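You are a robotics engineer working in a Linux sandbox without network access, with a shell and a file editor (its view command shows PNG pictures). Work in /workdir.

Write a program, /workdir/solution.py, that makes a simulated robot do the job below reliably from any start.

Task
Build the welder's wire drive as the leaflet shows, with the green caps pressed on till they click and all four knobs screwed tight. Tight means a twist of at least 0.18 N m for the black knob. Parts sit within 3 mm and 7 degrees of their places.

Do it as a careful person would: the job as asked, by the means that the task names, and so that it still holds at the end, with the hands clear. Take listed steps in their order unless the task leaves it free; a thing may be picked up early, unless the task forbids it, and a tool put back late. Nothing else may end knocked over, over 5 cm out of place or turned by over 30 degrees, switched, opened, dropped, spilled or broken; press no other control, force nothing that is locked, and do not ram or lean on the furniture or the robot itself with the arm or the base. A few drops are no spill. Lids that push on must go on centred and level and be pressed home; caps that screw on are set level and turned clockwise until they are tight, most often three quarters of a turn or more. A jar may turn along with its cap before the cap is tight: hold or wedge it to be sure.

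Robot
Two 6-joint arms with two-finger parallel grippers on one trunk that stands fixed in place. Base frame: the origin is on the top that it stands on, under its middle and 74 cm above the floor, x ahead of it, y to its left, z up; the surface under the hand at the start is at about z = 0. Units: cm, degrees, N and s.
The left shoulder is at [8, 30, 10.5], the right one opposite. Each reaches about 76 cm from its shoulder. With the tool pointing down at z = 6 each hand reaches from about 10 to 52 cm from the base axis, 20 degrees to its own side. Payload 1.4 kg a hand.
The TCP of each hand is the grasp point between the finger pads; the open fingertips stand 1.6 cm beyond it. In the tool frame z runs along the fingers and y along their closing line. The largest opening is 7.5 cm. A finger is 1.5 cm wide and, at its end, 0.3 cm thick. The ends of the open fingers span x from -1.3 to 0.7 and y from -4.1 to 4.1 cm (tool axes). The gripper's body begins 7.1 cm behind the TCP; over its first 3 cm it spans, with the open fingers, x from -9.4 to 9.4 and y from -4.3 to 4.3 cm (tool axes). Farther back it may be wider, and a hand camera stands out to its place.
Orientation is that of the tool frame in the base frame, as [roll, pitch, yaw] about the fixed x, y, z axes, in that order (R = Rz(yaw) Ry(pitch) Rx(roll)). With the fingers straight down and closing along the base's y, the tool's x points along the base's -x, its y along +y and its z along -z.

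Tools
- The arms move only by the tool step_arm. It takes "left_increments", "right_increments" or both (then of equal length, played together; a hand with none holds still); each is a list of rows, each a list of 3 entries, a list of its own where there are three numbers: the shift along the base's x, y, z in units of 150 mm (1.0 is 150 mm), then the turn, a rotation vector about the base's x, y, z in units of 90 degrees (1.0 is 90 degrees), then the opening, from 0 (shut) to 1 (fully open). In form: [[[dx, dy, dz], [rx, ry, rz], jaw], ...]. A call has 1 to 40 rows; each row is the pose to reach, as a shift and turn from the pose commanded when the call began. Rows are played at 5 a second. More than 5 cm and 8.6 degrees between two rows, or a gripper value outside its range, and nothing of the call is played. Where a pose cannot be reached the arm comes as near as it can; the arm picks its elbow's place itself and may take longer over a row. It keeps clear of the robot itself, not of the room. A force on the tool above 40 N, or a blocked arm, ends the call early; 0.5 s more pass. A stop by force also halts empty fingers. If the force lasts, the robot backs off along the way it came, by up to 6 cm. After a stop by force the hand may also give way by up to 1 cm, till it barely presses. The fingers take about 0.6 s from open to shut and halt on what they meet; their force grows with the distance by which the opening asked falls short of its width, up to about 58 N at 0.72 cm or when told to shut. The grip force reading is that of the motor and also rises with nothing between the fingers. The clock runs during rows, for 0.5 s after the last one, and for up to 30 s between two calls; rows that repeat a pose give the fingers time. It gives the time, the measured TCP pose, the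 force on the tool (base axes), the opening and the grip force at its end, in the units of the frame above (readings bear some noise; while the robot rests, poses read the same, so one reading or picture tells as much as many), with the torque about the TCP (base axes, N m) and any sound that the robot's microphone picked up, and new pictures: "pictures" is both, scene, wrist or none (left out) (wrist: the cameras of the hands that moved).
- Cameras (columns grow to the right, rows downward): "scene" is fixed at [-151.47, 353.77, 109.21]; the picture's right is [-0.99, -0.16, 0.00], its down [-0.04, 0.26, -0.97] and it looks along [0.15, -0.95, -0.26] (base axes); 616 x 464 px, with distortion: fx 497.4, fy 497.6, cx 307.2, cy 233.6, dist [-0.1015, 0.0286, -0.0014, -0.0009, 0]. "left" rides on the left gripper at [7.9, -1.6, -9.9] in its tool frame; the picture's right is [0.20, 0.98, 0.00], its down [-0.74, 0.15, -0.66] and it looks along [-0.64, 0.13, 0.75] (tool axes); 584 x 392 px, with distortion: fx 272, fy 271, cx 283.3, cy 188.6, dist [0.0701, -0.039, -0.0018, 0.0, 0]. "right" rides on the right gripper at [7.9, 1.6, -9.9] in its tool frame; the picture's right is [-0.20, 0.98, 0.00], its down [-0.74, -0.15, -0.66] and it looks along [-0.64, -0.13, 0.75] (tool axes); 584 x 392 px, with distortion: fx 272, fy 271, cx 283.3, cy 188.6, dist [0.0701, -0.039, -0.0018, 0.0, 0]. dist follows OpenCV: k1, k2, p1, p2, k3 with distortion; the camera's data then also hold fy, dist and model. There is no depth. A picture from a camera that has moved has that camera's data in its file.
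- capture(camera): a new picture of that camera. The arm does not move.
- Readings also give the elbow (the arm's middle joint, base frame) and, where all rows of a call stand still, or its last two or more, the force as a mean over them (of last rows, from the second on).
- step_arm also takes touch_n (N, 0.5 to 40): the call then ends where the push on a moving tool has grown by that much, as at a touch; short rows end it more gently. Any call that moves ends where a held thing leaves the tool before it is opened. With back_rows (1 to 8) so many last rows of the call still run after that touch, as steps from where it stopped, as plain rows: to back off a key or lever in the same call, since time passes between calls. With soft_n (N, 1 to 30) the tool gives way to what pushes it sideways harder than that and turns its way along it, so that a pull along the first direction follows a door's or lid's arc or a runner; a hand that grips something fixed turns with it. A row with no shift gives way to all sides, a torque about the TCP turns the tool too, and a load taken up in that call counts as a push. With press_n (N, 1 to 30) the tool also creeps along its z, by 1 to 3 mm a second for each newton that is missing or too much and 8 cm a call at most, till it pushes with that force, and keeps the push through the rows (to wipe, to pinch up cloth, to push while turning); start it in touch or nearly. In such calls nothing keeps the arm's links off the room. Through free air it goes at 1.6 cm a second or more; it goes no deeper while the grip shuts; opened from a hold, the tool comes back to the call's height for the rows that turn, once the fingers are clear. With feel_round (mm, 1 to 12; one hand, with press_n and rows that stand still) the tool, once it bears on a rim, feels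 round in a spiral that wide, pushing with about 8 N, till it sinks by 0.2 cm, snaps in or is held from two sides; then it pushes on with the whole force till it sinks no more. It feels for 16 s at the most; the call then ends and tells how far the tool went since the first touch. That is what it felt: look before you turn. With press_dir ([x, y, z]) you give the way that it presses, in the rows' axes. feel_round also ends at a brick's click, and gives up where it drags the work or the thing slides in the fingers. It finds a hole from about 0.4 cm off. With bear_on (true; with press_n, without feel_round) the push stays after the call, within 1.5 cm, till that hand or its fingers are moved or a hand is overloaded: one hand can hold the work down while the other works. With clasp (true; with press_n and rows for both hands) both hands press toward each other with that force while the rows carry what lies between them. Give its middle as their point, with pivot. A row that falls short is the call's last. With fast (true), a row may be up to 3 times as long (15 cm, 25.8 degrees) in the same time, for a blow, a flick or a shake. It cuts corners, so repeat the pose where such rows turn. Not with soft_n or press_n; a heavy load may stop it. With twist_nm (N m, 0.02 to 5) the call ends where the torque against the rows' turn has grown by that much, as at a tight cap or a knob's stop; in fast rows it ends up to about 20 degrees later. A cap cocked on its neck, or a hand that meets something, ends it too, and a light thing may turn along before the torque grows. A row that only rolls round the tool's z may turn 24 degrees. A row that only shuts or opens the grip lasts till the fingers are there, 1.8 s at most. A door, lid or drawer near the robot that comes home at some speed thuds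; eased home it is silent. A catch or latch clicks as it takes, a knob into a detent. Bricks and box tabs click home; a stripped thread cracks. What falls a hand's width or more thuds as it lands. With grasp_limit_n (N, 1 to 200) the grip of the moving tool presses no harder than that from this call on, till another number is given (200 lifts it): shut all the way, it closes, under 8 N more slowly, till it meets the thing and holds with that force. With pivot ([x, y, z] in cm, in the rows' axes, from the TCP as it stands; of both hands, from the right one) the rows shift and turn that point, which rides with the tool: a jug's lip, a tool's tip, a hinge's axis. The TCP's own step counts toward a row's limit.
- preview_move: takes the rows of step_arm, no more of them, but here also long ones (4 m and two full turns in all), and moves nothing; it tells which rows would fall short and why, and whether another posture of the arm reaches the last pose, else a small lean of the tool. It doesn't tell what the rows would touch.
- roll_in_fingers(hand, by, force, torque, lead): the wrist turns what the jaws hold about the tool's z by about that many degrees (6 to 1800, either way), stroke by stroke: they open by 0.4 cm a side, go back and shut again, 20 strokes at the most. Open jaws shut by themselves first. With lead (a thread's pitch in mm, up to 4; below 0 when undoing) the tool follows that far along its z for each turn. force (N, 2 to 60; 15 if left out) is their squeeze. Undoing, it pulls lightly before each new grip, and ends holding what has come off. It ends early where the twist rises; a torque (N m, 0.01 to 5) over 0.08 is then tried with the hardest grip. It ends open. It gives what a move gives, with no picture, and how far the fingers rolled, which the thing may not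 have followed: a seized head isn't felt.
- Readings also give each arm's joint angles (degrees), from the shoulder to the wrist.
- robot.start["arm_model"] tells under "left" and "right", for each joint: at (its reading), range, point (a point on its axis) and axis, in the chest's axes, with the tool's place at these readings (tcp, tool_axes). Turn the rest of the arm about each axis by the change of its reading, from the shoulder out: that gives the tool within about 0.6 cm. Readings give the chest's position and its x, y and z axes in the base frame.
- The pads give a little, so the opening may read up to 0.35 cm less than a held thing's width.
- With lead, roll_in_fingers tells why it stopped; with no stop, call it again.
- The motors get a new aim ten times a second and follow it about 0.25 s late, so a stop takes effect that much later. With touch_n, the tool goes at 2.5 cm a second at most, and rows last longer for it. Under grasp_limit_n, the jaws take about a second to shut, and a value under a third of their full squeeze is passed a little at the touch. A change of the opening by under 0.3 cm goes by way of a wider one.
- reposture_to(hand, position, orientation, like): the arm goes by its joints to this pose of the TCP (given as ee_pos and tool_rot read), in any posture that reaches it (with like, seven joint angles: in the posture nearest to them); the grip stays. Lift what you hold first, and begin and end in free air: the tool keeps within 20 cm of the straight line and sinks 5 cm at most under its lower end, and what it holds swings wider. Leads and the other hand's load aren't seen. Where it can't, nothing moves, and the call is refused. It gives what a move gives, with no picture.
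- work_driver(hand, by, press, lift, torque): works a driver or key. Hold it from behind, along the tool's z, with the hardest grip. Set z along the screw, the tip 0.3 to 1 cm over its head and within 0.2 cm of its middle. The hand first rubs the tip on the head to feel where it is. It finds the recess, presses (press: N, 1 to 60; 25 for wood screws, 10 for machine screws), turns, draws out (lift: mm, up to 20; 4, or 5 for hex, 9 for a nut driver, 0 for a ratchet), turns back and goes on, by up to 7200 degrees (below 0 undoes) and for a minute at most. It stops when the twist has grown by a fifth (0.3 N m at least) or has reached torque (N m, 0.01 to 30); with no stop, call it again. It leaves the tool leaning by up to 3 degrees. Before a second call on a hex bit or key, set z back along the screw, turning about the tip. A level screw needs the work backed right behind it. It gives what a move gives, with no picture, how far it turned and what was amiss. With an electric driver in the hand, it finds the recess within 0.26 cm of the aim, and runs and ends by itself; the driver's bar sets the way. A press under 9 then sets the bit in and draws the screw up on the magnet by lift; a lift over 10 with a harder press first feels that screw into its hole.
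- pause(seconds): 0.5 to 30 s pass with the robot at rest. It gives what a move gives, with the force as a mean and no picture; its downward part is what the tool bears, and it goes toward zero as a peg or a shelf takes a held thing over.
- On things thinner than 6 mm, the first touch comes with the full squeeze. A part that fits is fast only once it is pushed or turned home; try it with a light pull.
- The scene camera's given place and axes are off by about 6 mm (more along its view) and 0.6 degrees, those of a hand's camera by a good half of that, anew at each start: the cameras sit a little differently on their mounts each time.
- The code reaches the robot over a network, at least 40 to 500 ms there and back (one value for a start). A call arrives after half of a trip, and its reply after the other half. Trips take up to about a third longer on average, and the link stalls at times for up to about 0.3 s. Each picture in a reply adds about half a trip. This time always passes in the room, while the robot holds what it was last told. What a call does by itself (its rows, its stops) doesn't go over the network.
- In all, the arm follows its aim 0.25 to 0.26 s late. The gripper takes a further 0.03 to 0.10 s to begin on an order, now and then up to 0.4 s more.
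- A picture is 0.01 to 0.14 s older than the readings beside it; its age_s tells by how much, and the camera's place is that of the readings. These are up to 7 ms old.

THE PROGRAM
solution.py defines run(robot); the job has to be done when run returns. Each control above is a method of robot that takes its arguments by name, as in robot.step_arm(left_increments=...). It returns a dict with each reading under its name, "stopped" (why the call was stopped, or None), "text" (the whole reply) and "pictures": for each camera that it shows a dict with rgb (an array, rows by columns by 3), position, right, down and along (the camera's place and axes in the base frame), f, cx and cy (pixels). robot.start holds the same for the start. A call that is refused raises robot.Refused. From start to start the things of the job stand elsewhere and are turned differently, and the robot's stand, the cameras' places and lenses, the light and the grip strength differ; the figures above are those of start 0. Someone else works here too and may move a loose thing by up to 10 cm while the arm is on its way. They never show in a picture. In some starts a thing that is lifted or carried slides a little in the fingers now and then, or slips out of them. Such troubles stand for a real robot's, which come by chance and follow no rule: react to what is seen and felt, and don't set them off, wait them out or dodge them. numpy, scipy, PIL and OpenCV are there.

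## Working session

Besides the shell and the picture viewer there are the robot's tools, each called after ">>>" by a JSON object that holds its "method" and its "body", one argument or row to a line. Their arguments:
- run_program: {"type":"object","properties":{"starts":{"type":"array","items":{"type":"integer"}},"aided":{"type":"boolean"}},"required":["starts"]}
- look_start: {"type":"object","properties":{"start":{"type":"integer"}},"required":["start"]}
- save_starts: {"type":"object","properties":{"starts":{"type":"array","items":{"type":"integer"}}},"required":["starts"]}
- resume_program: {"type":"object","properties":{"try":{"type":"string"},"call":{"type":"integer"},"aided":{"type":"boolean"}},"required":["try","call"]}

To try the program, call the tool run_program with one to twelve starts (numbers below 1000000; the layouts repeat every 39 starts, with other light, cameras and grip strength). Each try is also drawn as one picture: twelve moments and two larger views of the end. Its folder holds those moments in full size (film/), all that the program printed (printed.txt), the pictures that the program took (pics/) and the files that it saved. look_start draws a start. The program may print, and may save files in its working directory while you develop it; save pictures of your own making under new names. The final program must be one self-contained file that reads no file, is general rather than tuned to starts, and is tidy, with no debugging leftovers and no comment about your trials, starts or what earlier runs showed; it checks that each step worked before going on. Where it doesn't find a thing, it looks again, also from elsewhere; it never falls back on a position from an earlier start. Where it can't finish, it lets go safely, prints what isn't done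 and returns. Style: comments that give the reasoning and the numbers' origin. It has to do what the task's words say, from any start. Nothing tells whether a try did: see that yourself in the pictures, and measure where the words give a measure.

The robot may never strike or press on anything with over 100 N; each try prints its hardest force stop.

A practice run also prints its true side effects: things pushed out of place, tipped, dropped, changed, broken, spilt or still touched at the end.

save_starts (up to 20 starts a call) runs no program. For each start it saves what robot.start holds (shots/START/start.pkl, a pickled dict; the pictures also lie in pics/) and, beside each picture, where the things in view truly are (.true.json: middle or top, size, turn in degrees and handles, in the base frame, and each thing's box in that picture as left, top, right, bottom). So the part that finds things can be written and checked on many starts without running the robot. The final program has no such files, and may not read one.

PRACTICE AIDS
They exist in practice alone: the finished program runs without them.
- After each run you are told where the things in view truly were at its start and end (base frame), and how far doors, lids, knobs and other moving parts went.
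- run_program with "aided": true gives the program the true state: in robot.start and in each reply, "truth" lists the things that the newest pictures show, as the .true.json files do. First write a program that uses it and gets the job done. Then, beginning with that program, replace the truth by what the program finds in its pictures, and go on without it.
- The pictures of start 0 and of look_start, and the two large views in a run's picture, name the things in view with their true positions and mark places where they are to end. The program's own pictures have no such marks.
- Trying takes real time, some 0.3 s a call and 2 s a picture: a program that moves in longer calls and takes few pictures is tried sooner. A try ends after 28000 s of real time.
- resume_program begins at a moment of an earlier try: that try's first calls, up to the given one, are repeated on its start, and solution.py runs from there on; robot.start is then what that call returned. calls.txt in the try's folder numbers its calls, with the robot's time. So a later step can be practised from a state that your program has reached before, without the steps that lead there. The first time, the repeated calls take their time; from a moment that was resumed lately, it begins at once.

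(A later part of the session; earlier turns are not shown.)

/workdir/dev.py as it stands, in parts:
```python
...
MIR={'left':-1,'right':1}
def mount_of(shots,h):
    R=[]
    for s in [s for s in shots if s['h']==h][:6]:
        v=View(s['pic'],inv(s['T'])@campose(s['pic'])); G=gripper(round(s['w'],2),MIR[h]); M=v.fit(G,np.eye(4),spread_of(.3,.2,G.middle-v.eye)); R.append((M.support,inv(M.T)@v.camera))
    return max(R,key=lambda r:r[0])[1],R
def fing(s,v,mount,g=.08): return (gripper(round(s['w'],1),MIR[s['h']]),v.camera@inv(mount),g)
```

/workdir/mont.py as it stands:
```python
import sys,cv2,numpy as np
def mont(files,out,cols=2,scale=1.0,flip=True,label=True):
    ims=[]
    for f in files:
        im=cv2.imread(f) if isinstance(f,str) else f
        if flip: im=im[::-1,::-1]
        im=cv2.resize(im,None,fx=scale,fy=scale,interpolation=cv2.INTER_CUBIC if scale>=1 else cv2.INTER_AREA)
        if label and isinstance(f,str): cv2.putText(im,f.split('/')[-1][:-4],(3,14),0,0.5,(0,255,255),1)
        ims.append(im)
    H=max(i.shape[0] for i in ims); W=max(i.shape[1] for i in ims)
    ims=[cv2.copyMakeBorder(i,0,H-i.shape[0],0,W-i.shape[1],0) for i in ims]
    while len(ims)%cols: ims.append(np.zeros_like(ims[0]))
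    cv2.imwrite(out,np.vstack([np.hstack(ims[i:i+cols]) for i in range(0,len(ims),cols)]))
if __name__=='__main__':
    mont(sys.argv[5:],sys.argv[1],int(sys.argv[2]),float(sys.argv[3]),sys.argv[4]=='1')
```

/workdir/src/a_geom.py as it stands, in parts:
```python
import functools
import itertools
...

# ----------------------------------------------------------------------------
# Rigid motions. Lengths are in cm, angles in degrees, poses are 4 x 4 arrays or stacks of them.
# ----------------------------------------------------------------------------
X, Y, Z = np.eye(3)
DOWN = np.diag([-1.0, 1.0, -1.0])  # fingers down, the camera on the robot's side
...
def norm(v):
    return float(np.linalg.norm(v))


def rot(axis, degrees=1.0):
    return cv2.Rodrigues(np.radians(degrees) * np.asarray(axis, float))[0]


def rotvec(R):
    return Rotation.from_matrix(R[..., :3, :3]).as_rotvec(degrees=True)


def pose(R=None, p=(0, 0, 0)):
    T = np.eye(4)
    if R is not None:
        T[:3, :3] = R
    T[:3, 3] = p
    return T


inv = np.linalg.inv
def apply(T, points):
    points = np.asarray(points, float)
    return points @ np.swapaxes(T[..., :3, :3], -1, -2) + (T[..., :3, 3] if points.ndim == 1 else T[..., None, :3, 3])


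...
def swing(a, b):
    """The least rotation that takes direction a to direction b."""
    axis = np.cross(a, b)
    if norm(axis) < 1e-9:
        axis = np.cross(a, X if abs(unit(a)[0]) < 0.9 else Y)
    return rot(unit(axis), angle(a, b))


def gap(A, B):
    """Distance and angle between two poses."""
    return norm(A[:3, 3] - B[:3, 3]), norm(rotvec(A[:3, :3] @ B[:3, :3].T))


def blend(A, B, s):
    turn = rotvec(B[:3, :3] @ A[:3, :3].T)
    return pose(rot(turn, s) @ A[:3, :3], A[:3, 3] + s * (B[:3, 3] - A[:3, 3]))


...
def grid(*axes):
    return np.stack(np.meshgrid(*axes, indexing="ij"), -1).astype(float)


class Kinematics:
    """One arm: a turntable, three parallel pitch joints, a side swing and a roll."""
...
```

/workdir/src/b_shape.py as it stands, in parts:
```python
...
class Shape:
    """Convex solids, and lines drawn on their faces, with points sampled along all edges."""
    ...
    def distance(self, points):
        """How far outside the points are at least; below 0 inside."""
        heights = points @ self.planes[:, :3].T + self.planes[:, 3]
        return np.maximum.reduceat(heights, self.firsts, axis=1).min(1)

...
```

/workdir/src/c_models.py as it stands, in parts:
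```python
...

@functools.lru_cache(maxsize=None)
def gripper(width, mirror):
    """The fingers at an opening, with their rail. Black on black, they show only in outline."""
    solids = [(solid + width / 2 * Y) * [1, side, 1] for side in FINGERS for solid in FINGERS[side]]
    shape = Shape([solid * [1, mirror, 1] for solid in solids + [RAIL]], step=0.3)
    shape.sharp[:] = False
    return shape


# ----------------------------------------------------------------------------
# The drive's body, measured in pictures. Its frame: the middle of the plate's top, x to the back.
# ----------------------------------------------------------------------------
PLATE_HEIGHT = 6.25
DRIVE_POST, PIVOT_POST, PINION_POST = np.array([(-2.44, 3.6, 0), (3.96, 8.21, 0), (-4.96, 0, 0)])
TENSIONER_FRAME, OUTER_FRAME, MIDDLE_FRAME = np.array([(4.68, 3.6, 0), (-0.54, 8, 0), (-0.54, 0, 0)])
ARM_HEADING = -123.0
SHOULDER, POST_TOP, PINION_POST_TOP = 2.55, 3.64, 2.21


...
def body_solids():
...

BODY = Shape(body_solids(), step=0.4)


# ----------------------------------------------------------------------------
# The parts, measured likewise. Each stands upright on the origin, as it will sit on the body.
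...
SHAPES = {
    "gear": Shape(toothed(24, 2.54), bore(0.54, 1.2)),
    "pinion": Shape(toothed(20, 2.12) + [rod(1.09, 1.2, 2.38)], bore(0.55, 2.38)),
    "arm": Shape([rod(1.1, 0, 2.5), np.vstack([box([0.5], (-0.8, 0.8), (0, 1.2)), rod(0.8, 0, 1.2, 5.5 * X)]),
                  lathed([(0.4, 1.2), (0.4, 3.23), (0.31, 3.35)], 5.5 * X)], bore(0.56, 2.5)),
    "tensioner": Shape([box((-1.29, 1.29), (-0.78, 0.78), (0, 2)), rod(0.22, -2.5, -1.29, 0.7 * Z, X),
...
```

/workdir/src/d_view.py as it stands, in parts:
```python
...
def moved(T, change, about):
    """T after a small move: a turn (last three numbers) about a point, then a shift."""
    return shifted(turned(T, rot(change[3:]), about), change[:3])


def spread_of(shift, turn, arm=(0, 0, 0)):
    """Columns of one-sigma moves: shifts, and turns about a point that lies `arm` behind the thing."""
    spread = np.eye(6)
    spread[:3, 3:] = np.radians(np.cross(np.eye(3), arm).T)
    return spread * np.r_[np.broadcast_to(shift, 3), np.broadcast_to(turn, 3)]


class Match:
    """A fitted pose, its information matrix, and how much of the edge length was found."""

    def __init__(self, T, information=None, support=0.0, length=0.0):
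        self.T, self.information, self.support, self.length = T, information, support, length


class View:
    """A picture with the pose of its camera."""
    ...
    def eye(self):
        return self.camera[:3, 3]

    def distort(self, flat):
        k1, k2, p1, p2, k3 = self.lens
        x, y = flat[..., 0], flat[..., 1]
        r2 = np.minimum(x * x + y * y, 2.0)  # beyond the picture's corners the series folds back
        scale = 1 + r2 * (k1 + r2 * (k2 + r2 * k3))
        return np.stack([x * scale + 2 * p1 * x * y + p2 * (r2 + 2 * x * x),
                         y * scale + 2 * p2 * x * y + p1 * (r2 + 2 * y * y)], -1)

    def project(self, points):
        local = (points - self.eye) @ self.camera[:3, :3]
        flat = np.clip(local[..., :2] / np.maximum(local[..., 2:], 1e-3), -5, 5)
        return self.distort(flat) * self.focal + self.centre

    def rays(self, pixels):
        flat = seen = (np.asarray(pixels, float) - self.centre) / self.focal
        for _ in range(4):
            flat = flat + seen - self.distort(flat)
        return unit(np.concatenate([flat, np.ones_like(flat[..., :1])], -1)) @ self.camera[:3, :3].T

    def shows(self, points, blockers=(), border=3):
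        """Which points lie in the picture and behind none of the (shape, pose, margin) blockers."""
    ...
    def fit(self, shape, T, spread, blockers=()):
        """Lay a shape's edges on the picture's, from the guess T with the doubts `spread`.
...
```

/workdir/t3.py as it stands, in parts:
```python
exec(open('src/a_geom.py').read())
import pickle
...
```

View /workdir/pics/m.png

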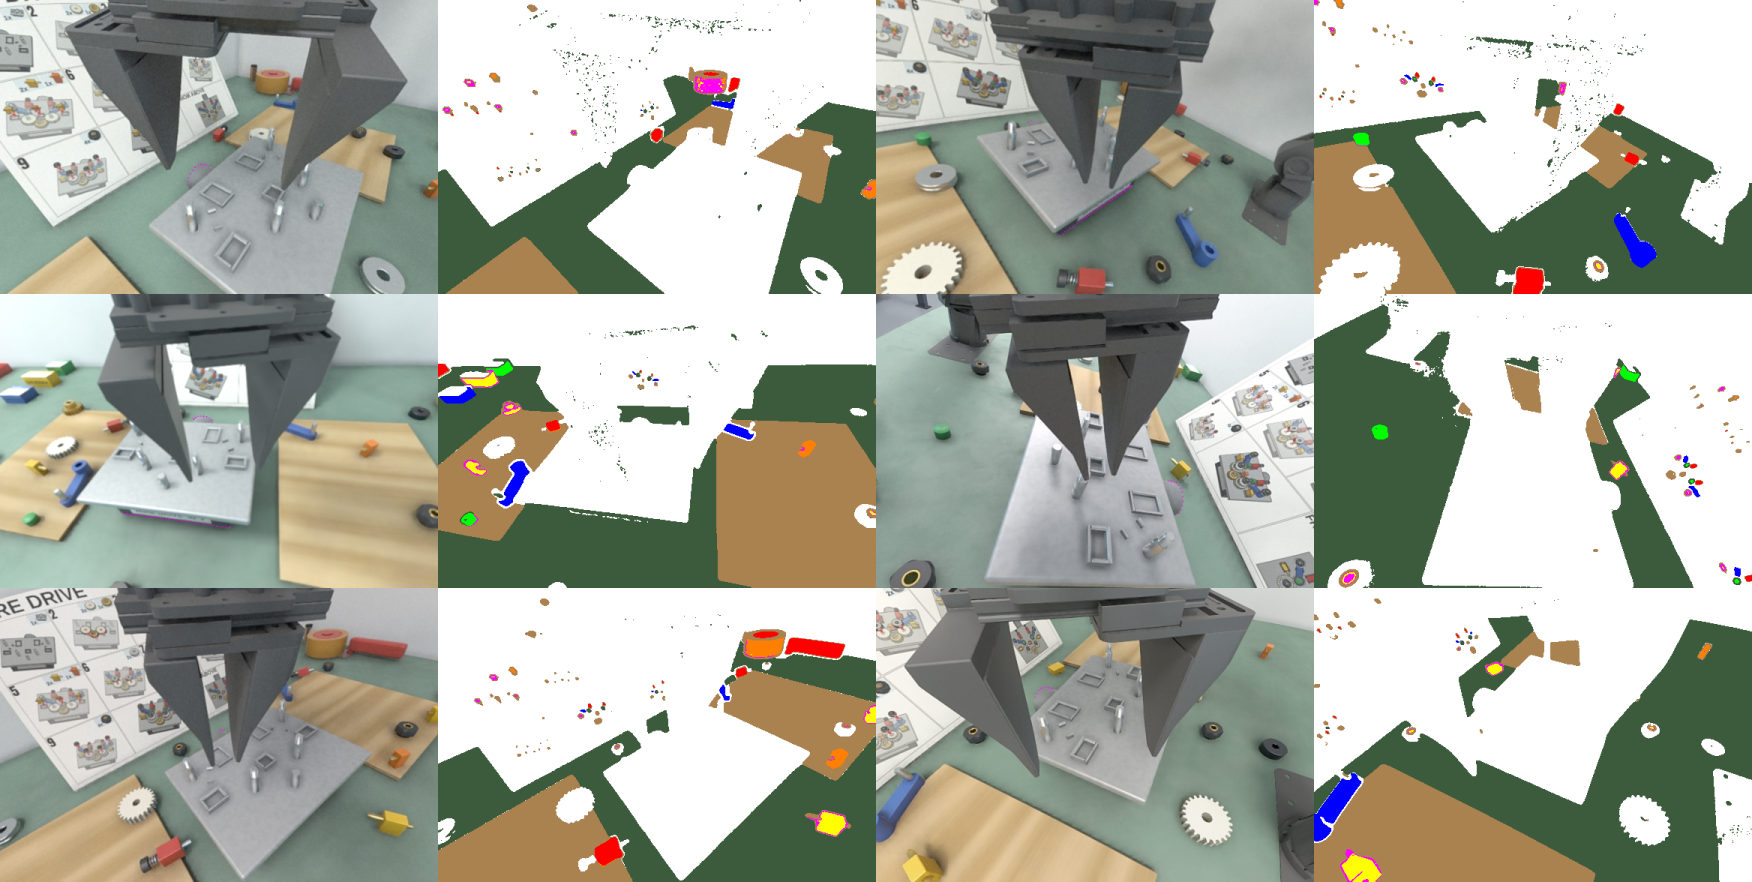

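```bash
cd /workdir && python - <<'EOF'
s=open('src/c_models.py').read()
s=s.replace('''

# ----------------------------------------------------------------------------
# The drive's body''','''

@functools.lru_cache(maxsize=None)
def hand_balls(width, mirror=0):
    """The whole hand as balls (x, y, z, radius): fine ones on the blades, coarse ones behind."""
    finger = []
    for z in 1.35, 1.0, 0.55, 0, -0.7, -1.6, -2.8, -4.2, -5.8:
        radius = np.interp(z, (-5.5, -1.15, 1.4), (1.25, 0.36, 0.15))
        back = np.interp(z, (-4.74, -1.15, 1.4), (-6.34, -2.46, -0.55))
        finger += [(x, width / 2 + radius, z, radius) for x in np.linspace(back + 1.4 * radius, 0.65 - radius, 4)]
    rail = [(x, y, -8.3, 1.6) for x in (-7.9, -5.6, -3.2, -0.9) for y in (-2.9, 0, 2.9)]
    motor = [(-4.4, 0, z, 3.1) for z in (-12, -16)]
    camera = [(7.9, 1.6 * mirror, -10.3, 1.9), (5, mirror, -12, 1.6), (1.5, 0, -12.5, 1.6)]
    return np.vstack([finger, np.array(finger) * [1, -1, 1, 1], rail, motor, camera])


# ----------------------------------------------------------------------------
# The drive's body''')
s=s.replace('''BODY = Shape(body_solids(), step=0.4)
''','''BODY = Shape(body_solids(), step=0.4)
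HOUSING = Shape([box((-6.4, 6.4), (-7.8, 7.8), (-PLATE_HEIGHT, -0.8)), rod(2.22, 6, 11.3, -3.47 * Z, X)], step=2)
BULK = Shape(BODY.solids[:1] + HOUSING.solids, step=2)
''')
s+='''
ROUND = ("gear", "pinion", "steel", "roller", "cap", "knob")
# The sides that can face up when a part lies loose; the first is as it is built in.
UPS = {"gear": [Z], "steel": [Z], "roller": [Z], "pinion": [Z, -Z], "cap": [Z, Y, -Z], "knob": [Z, Y, -Z],
       "orange": [Z, Y, -Z], "yellow": [Z, Y, -Y, -Z], "tensioner": [Z, Y, -Y, -Z], "arm": [Z, Y, -Y, -Z]}
# Where fingers may pinch: (point between them, closing line, width, the tips' reach beyond the point, cost).
# The heights keep the tips off the floor and above the frames. Pinches along x serve to right a lying part.
PINCHES = {
    "gear": [(0.65 * Z, Y, 4.9, 0.35, 0), (0.85 * Z, Y, 4.9, 0.35, 0.5)],
    "steel": [(0.6 * Z, Y, 3.7, 0.35, 0), (0.8 * Z, Y, 3.7, 0.35, 0.5)],
    "roller": [(0.65 * Z, Y, 3.0, 0.35, 0), (0.85 * Z, Y, 3.0, 0.35, 0.5)],
    "pinion": [(0.65 * Z, Y, 4.1, 0.35, 0), (1.9 * Z, Y, 2.2, 0.35, 0.2), (0.85 * Z, Y, 4.1, 0.35, 0.5)],
    "cap": [(0.7 * Z, Y, 1.6, 0.35, 0), (0.9 * Z, Y, 1.6, 0.3, 0.5)],
    "knob": [(1.1 * Z, Y, 2.8, 0.6, 0), (1.1 * Z, Y, 2.8, 0.35, 0.4)],
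    "arm": [(1.8 * Z, rot(Z, turn) @ Y, 2.2, 0.45, 0.3) for turn in (-60, -30, 30, 60, 90)] + [(1.5 * Z, Y, 2.2, 0.7, 0)],
    "tensioner": [(1.4 * Z, Y, 1.6, 0.6, 0), (0.33 * X + 0.85 * Z, X, 5.7, 0.45, 1)],
    "yellow": [(1.9 * Z, Y, 1.2, 0.75, 0), (0.48 * X + 1.86 * Z, X, 4.0, 0.3, 1)],
    "orange": [(1.9 * Z, Y, 1.2, 0.75, 0), (1.86 * Z, X, 3.0, 0.3, 1)]}


@functools.lru_cache(maxsize=None)
def rests(kind):
    """The part's poses at rest on the plane z = 0: on that face of its hull which brings its mass lowest."""
    shape = SHAPES[kind]
    mass = np.average([(s.min(0) + s.max(0)) / 2 for s in shape.solids], 0, [ConvexHull(s).volume for s in shape.solids])
    faces, poses = ConvexHull(shape.corners).equations, [np.eye(4)]
    for up in UPS[kind][1:]:
        face = max(faces[faces[:, :3] @ up < -0.97], key=lambda face: face @ [*mass, 1])
        R = swing(-face[:3], Z)
        poses.append(pose(R, -R @ shape.middle * [1, 1, 0] - face[3] * Z))
    return np.array(poses)


def spins(step, span=360):
    return np.array([pose(rot(Z, turn)) for turn in np.arange(0, span, step)])


def likenesses(kind):
    """The turns about its upright axis that leave a part as it was."""
    return spins(15 if kind in ROUND else 180 if kind == "orange" else 360)
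'''
open('src/c_models.py','w').write(s)

s=open('src/d_view.py').read()
s=s.replace('''class Match:''','''# Colours as log(red / green) and log(blue / green), measured in pictures. Shade hardly changes these ratios.
COLOURS = np.array([(-0.2, -0.1), (0.25, -0.42), (-0.03, 0.03), (-0.79, -0.52), (-0.34, 0.55), (1.1, -0.15),
                    (0.15, -1.0), (0.56, -0.73), (0.17, -0.73)], np.float32)
MAT, WOOD, GREY, GREEN, BLUE, RED, YELLOW, ORANGE, BRASS, HIDDEN = range(10)


def disc(radius):
    return cv2.getStructuringElement(cv2.MORPH_ELLIPSE, (2 * int(radius) + 1,) * 2)


def grown(mask, radius):
    return cv2.dilate(mask.astype(np.uint8), disc(radius)) > 0


def opened(mask, radius):
    """The mask without all that is thinner than a disc."""
    return grown(~grown(~mask, radius), radius)


def painted(size, polygons):
    """A mask of that width and height with the hulls of these sets of pixels filled."""
    mask = np.zeros(tuple(size)[::-1], np.uint8)
    for pixels in polygons:
        cv2.fillConvexPoly(mask, cv2.convexHull(np.round(pixels * 16).astype(np.int32)), 1, shift=4)
    return mask > 0


def patches(mask):
    """The number of each cell's connected patch, and that patch's area."""
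    _, numbers, stats, _ = cv2.connectedComponentsWithStats(mask.astype(np.uint8), connectivity=4)
    return numbers, stats[numbers, cv2.CC_STAT_AREA] * mask


class Match:''')
s=s.replace('''    def distort(self''','''    def seen_from(self, camera):
        view = copy.copy(self)
        view.camera = camera
        return view

    @functools.cached_property
    def ratios(self):
        logs = np.log(self.rgb + 4)  # the offset keeps the grain of black things from looking like colour
        return logs[..., ::2] - logs[..., 1:2]

    def colours(self, hidden):
        """The nearest colour of each pixel, or HIDDEN where that mask is set."""
        nearest = np.argmax(self.ratios @ COLOURS.T - np.sum(COLOURS ** 2, 1) / 2, 2)
        return np.where(hidden, HIDDEN, nearest).astype(np.uint8)

    def silhouette(self, shape, T):
        return painted(self.size, [self.project(apply(T, solid)) for solid in shape.solids])

    def sample(self, image, points, outside):
        pixels = np.round(self.project(points)).astype(int)
        inside = np.clip(pixels, 0, self.size - 1)
        return np.where((inside == pixels).all(-1), image[inside[..., 1], inside[..., 0]], outside)

    def scale(self, point):
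        """Pixels to a cm at that point."""
        return self.focal[0] / max((point - self.eye) @ self.camera[:3, 2], 1.0)

    def at_height(self, pixel, z):
        ray = self.rays(pixel)
        return self.eye + ray * (z - self.eye[2]) / min(ray[2], -0.01)

    def distort(self''')
open('src/d_view.py','w').write(s)
s=open('src/a_geom.py').read()
s=s.replace("import functools","import copy\nimport functools")
open('src/a_geom.py','w').write(s)
EOF
cat > src/e_arm.py <<'EOF'


# ----------------------------------------------------------------------------
# An arm. Poses are given as they truly are; the calibration turns them into motor readings.
# ----------------------------------------------------------------------------
class Trouble(Exception):
    """A step did not work; the caller looks again and tries anew."""


class Calibration:
    """How the true arm differs from its readings, learnt from pictures of the drive's body."""

    # One sigma of: six joint offsets, four sags in degrees per N m, the hand's shift and turn, and the stand's.
    # The stand is loose sideways because the first sight of the body, errors and all, fixes the map's frame.
    SPREAD = np.r_[[2.5] * 6, 0.1, 0.1, 0.6, 0.6, [0.15] * 3, [0.4] * 3, 2.5, 2.5, 0.25, 0.7, 0.7, 4]

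    def __init__(self, model):
        self.model = model
        self.sightings = []
        self.adopt(np.zeros(len(self.SPREAD)))

    def adopt(self, state):
        self.state, errors = state, state * self.SPREAD
        self.offsets, self.sag = errors[:6], np.pad(errors[6:10], 1)
        self.hand = moved(np.eye(4), errors[10:16], np.zeros(3))
        self.stand = moved(np.eye(4), errors[16:], self.model.base)

    def load(self, q):
        """Roughly the torque of the arm's weight on each joint in N m: four masses of 0.7 to 1.4 kg."""
        model, frames = self.model, self.model.frames(q)
        masses = ((1, 1.4, model.points[1:3].mean(0)), (2, 1.0, model.points[2:4].mean(0)),
                  (3, 0.85, model.points[4]), (5, 0.7, apply(model.tool, (-4, 0, -10))))
        torques = []
        for joint, frame in enumerate(frames):
            pivot = apply(frame, model.points[joint])
            lever = sum(mass * (apply(frames[link], at) - pivot) for link, mass, at in masses if link >= joint)
            torques.append(0.0981 * np.sum(np.cross(Z, lever) * (frame[..., :3, :3] @ model.axes[joint]), -1))
        return np.stack(torques, -1)

    def forward(self, q):
        return self.stand @ self.model.forward(q + self.offsets + self.sag * self.load(q)) @ self.hand

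    def inverse(self, T, rough=False):
        q = self.model.inverse(inv(self.stand) @ T @ inv(self.hand)) - self.offsets
        return q if rough else q - self.sag * self.load(q)

    def learn(self, q, T, about, information):
        """Add that the tool was truly at T, as judged from a thing at `about`, and fit all sightings anew."""
        play = spread_of(0.06, 0.15, about - T[:3, 3])  # the joints' play, which no model can take up
        doubt = inv(information + 1e-6 * np.eye(6)) + play @ play.T
        self.sightings.append((q, T, about, inv(np.linalg.cholesky(doubt))))
        joints, poses, points, weights = map(np.array, zip(*self.sightings))

        def misfit(state):
            self.adopt(state)
            errors = self.forward(joints) @ inv(poses)
            misses = np.hstack([apply(errors, points[:, None])[:, 0] - points, rotvec(errors)])
            return np.r_[(weights @ misses[..., None]).ravel(), state]

        self.adopt(least_squares(misfit, self.state, method="lm", ftol=1e-3).x)


class Arm:
    def __init__(self, link, name):
        self.link, self.name = link, name
        self.mirror = 1 if name == "right" else -1
        start = link.reply
        chest = pose(np.array(start["chest axes"]).T, start["chest position"])
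        self.model = Kinematics(start["arm_model"][name], chest)
        self.calibration = Calibration(self.model)
        self.aim, self.opening = self.joints, self.width
        picture = start["pictures"][name]
        axes = Rotation.from_matrix(np.array([picture[key] for key in ("right", "down", "along")]).T).as_matrix()
        self.mount = inv(self.read_pose) @ pose(axes, picture["position"])
        self.mounts = []
        self.view = self.find_mount(picture)

    def reading(self, key):
        return self.link.reply[f"{self.name}_{key}"]

    @property
    def read_pose(self):
        return pose(Rotation.from_euler("xyz", self.reading("tool_rot"), degrees=True).as_matrix(), self.reading("ee_pos"))

    @property
    def joints(self):
        return self.model.inverse(self.read_pose)

    @property
    def tool(self):
        return self.calibration.forward(self.joints)

    @property
    def width(self):
        return self.reading("width")

    @property
    def base(self):
        return apply(self.calibration.stand, self.model.base)

    def fingers(self, view, margin=0.08):
        """The gripper as it blocks this view."""
        return gripper(round(self.width, 1), self.mirror), view.camera @ inv(self.mount), margin

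    def find_mount(self, picture):
        """Find where the camera truly sits on the hand from the fingers' outline in its picture."""
        view, shape = View(picture, self.mount), gripper(round(self.width, 2), self.mirror)
        match = view.fit(shape, np.eye(4), spread_of(0.3, 0.2, shape.middle - view.eye))
        self.mounts.append((match.support, inv(match.T) @ self.mount))
        self.mount = max(self.mounts, key=lambda found: found[0])[1]
        return view.seen_from(self.tool @ self.mount)

    def picture(self):
        return self.link.robot.capture(camera=self.name)["pictures"][self.name]

    def look(self):
        self.view = View(self.picture(), self.tool @ self.mount)
        return self.view

    def link_balls(self, q):
        """The arm from its foot to the wrist as ball centres, with their radii."""
        frames = self.model.frames(q + self.calibration.offsets)
        joints = np.stack([apply(self.calibration.stand @ frames[n], self.model.points[n]) for n in range(5)], -2)
        along = np.r_[0, np.arange(1, 3, 0.2), 3, 3.5, 4]
        return np.maximum(1 - abs(along[:, None] - np.arange(5)), 0) @ joints, np.where(along % 1 < 0.1, 4.0, 3.2)

    def play(self, postures, opening=None, **options):
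        """Play postures as rows, one each. Tells whether all were played as they were given."""
        self.opening = self.opening if opening is None else opening
        jaw = float(np.clip(self.opening / 7.5, 0, 1))
        for first in range(0, len(postures), 40):
            batch, start = np.array(postures[first:first + 40]), self.model.forward(self.aim)
            rows = [[((T[:3, 3] - start[:3, 3]) / 15).tolist(), (rotvec(T[:3, :3] @ start[:3, :3].T) / 90).tolist(), jaw]
                    for T in self.model.forward(batch)]
            reply = self.link.call("step_arm", **{f"{self.name}_increments": rows}, **options)
            whole = not reply["stopped"] and "out of reach" not in reply["text"]
            # Rows count from the commanded pose, which no reading gives. Friction keeps a free joint within
            # about 0.45 degrees of its command, so any larger difference is an error in the belief about it.
            self.aim = self.joints + np.clip(batch[-1] - self.joints, -0.45, 0.45) * whole
            if not whole:
                return False
        return True

    def follow(self, corners, opening=None):
        """Go through these postures on straight lines in joint space, within the limits of a row."""
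        postures, start = [], self.aim
        for end in corners:
            poses = self.model.forward(np.linspace(start, end, 9))
            count = int(8 * max(max(np.divide(gap(A, B), (4.0, 7.5))) for A, B in zip(poses, poses[1:]))) + 1
            postures += list(np.linspace(start, end, count + 1)[1:])
            start = end
        return self.play(postures + postures[-1:], opening)

    def slide(self, T, step=1.0, opening=None, **options):
        """Go to T on a straight line, so many cm a row."""
        start = self.calibration.forward(self.aim)
        count = int(max(np.divide(gap(start, T), (step, 6.0)))) + 1
        poses = np.array([blend(start, T, n / count) for n in range(1, count + 1)])
        return self.play(self.calibration.inverse(poses), opening, **options)

    def grip(self, opening, **options):
        return self.play([self.aim], opening, **options)


class Link:
    """The robot and its newest readings."""

    def __init__(self, robot):
        self.robot, self.reply = robot, robot.start

    def call(self, control, **arguments):
        try:
            self.reply = getattr(self.robot, control)(**arguments)
        except self.robot.Refused as refusal:
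            raise Trouble(f"{control} was refused: {refusal}") from refusal
        return self.reply
EOF
cat > src/f_bench.py <<'EOF'


# ----------------------------------------------------------------------------
# The bench: the drive's body, a map of the bare table, and the parts.
# ----------------------------------------------------------------------------
def find_body(view, fingers):
    """Search a picture for the plate, a grey oblong with bare table round it, and fit the body there."""
    step = 0.5
    plane = grid(*(np.arange(-50, 50, step) + at for at in view.eye[:2]), [PLATE_HEIGHT])[:, :, 0]
    colours = view.sample(view.colours(grown(view.silhouette(*fingers[:2]), 5)), plane, HIDDEN)
    grey, other = colours == GREY, (colours != GREY) & (colours != HIDDEN)
    evidence = np.dstack([0.3 * grey - other, other - 0.3 * grey]).astype(np.float32)
    offsets, guesses = grid(*[np.arange(-34, 35) * step] * 2, [0])[:, :, 0], []
    for turn in range(-90, 90, 6):
        outside = (abs(offsets @ rot(Z, turn)) - BODY.solids[0].max(0))[..., :2].max(2)
        template = np.dstack([outside < 0, (outside > 0) & (outside < 3)]).astype(np.float32)
        _, score, _, (column, row) = cv2.minMaxLoc(cv2.matchTemplate(evidence, template, cv2.TM_CCORR))
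        guesses.append((score, turn, plane[row + 34, column + 34]))
    _, turn, middle = max(guesses, key=lambda guess: guess[0])
    # The arm's errors mostly misjudge the distance. The oblong fits either way round; the posts do not.
    spread = np.c_[spread_of(0.4, 3), np.r_[0.05 * (middle - view.eye), 0, 0, 0]]
    matches = [view.fit(BODY, pose(rot(Z, turn + half), middle), spread, [fingers]) for half in (0, 180)]
    return view.fit(BODY, max(matches, key=lambda match: match.support).T, spread / 2, [fingers])
EOF
cat > t16.py <<'EOF'
from dev import *
for st in (0,5,7,8,18,23):
    log,shots,start=load(f'008_start{st}'); mt={h:mount_of(shots,h)[0] for h in MIR}
    by=[t['centre'][1] for s in shots for t in s['truth'] if t['name']=='wire drive body'][0]; out=[]
    for s in shots:
        if s['tag']!='survey': continue
        v=View(s['pic'],s['T']@mt[s['h']]); f=fing(s,v,mt[s['h']]); t=time.time(); M=find_body(v,f); t=time.time()-t
        vis=v.shows(apply(pose(None,(31.75,by,6.25)),BODY.points),[f]).mean()
        d,a=gap(M.T,pose(None,(31.75,by,6.25)))
        if vis>.15 or M.support>.25: out.append(f'[{vis:.1f} d{norm(v.eye-(31.75,by,6.25)):.0f} s{M.support:.2f} L{M.length:.0f} e{d:.1f},{a:.0f}]')
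    print(st,round(t,2),' '.join(out))
EOF
python t16.py
```

```text
0 0.29 [0.0 d52 s0.44 L511 e33.7,92] [0.0 d52 s0.44 L514 e33.6,92] [0.0 d52 s0.44 L510 e33.6,92]
5 0.12 
7 0.13 
8 0.13 
18 0.27 [0.4 d50 s0.32 L768 e4.9,92] [0.4 d50 s0.32 L788 e4.9,92] [0.4 d50 s0.32 L771 e5.0,92]
23 0.15 
```

```bash
cd /workdir && sed -i 's/    _, turn, middle = max(guesses, key=lambda guess: guess\[0\])/    score, turn, middle = max(guesses, key=lambda guess: guess[0]); view.score = score/' src/f_bench.py && cat > t16.py <<'EOF'
from dev import *
BY={0:15,8:0,23:-45}
for by,l in {5:(6,21,25,27),-5:(7,19,22,31,35,36),-15:(3,9,10,14,15,24,26,34,37,38),-35:(2,4,5,11,12,18,20,33)}.items():
    for s in l: BY[s]=by
R=[]
def test(v,f,by):
    M=find_body(v,f); B=pose(None,(31.75,by,6.25)); d,a=gap(M.T,B)
    R.append((v.shows(apply(B,BODY.points),[f]).mean(),norm(v.eye-B[:3,3]),v.score,M.support,M.length,d,a))
for st in (0,5,7,8,18,23):
    log,shots,start=load(f'008_start{st}'); mt={h:mount_of(shots,h)[0] for h in MIR}
    for s in [s for s in shots if s['tag']=='body'][::2]+[s for s in shots if s['tag']=='survey'][::3]:
        v=View(s['pic'],s['T']@mt[s['h']]); test(v,fing(s,v,mt[s['h']]),BY[st])
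class R0: pass
for st in BY:
    r=R0(); r.start=pickle.load(open(f'shots/{st}/start.pkl','rb'))
    for h in MIR: a=Arm(Link(r),h); test(a.view,a.fingers(a.view),BY[st])
R=np.array(R); ok=(R[:,5]<6)&(R[:,6]<10)
for lo in range(0,1400,100):
    m=(R[:,2]>=lo)&(R[:,2]<lo+100)
    print(lo,(m&ok).sum(),(m&~ok).sum(),np.sort(R[m&ok,3])[:12],np.sort(R[m&~ok,3])[::-1][:6])
print(R[~ok&(R[:,2]>600)])
EOF
python t16.py
```

```text
0 0 10 [] [0. 0. 0. 0. 0. 0.]
100 0 0 [] []
200 0 1 [] [0.06]
300 0 33 [] [0.47 0.4  0.38 0.38 0.36 0.35]
400 0 19 [] [0.44 0.41 0.4  0.36 0.35 0.27]
500 5 5 [0.47 0.49 0.55 0.58 0.58] [0.39 0.3  0.23 0.23 0.23]
600 3 0 [0.43 0.51 0.51] []
700 27 1 [0.27 0.43 0.46 0.47 0.48 0.49 0.49 0.5  0.51 0.52 0.53 0.53] [0.19]
800 35 1 [0.21 0.51 0.51 0.51 0.51 0.52 0.52 0.53 0.53 0.53 0.53 0.54] [0.32]
900 5 0 [0.5  0.5  0.54 0.55 0.58] []
1000 1 0 [0.58] []
1100 0 0 [] []
1200 0 0 [] []
1300 0 0 [] []
[[   0.36   50.31  800.      0.32  767.69    4.92   91.84]
 [   0.51   27.43  724.2     0.19 1540.07    2.36   11.23]]
```

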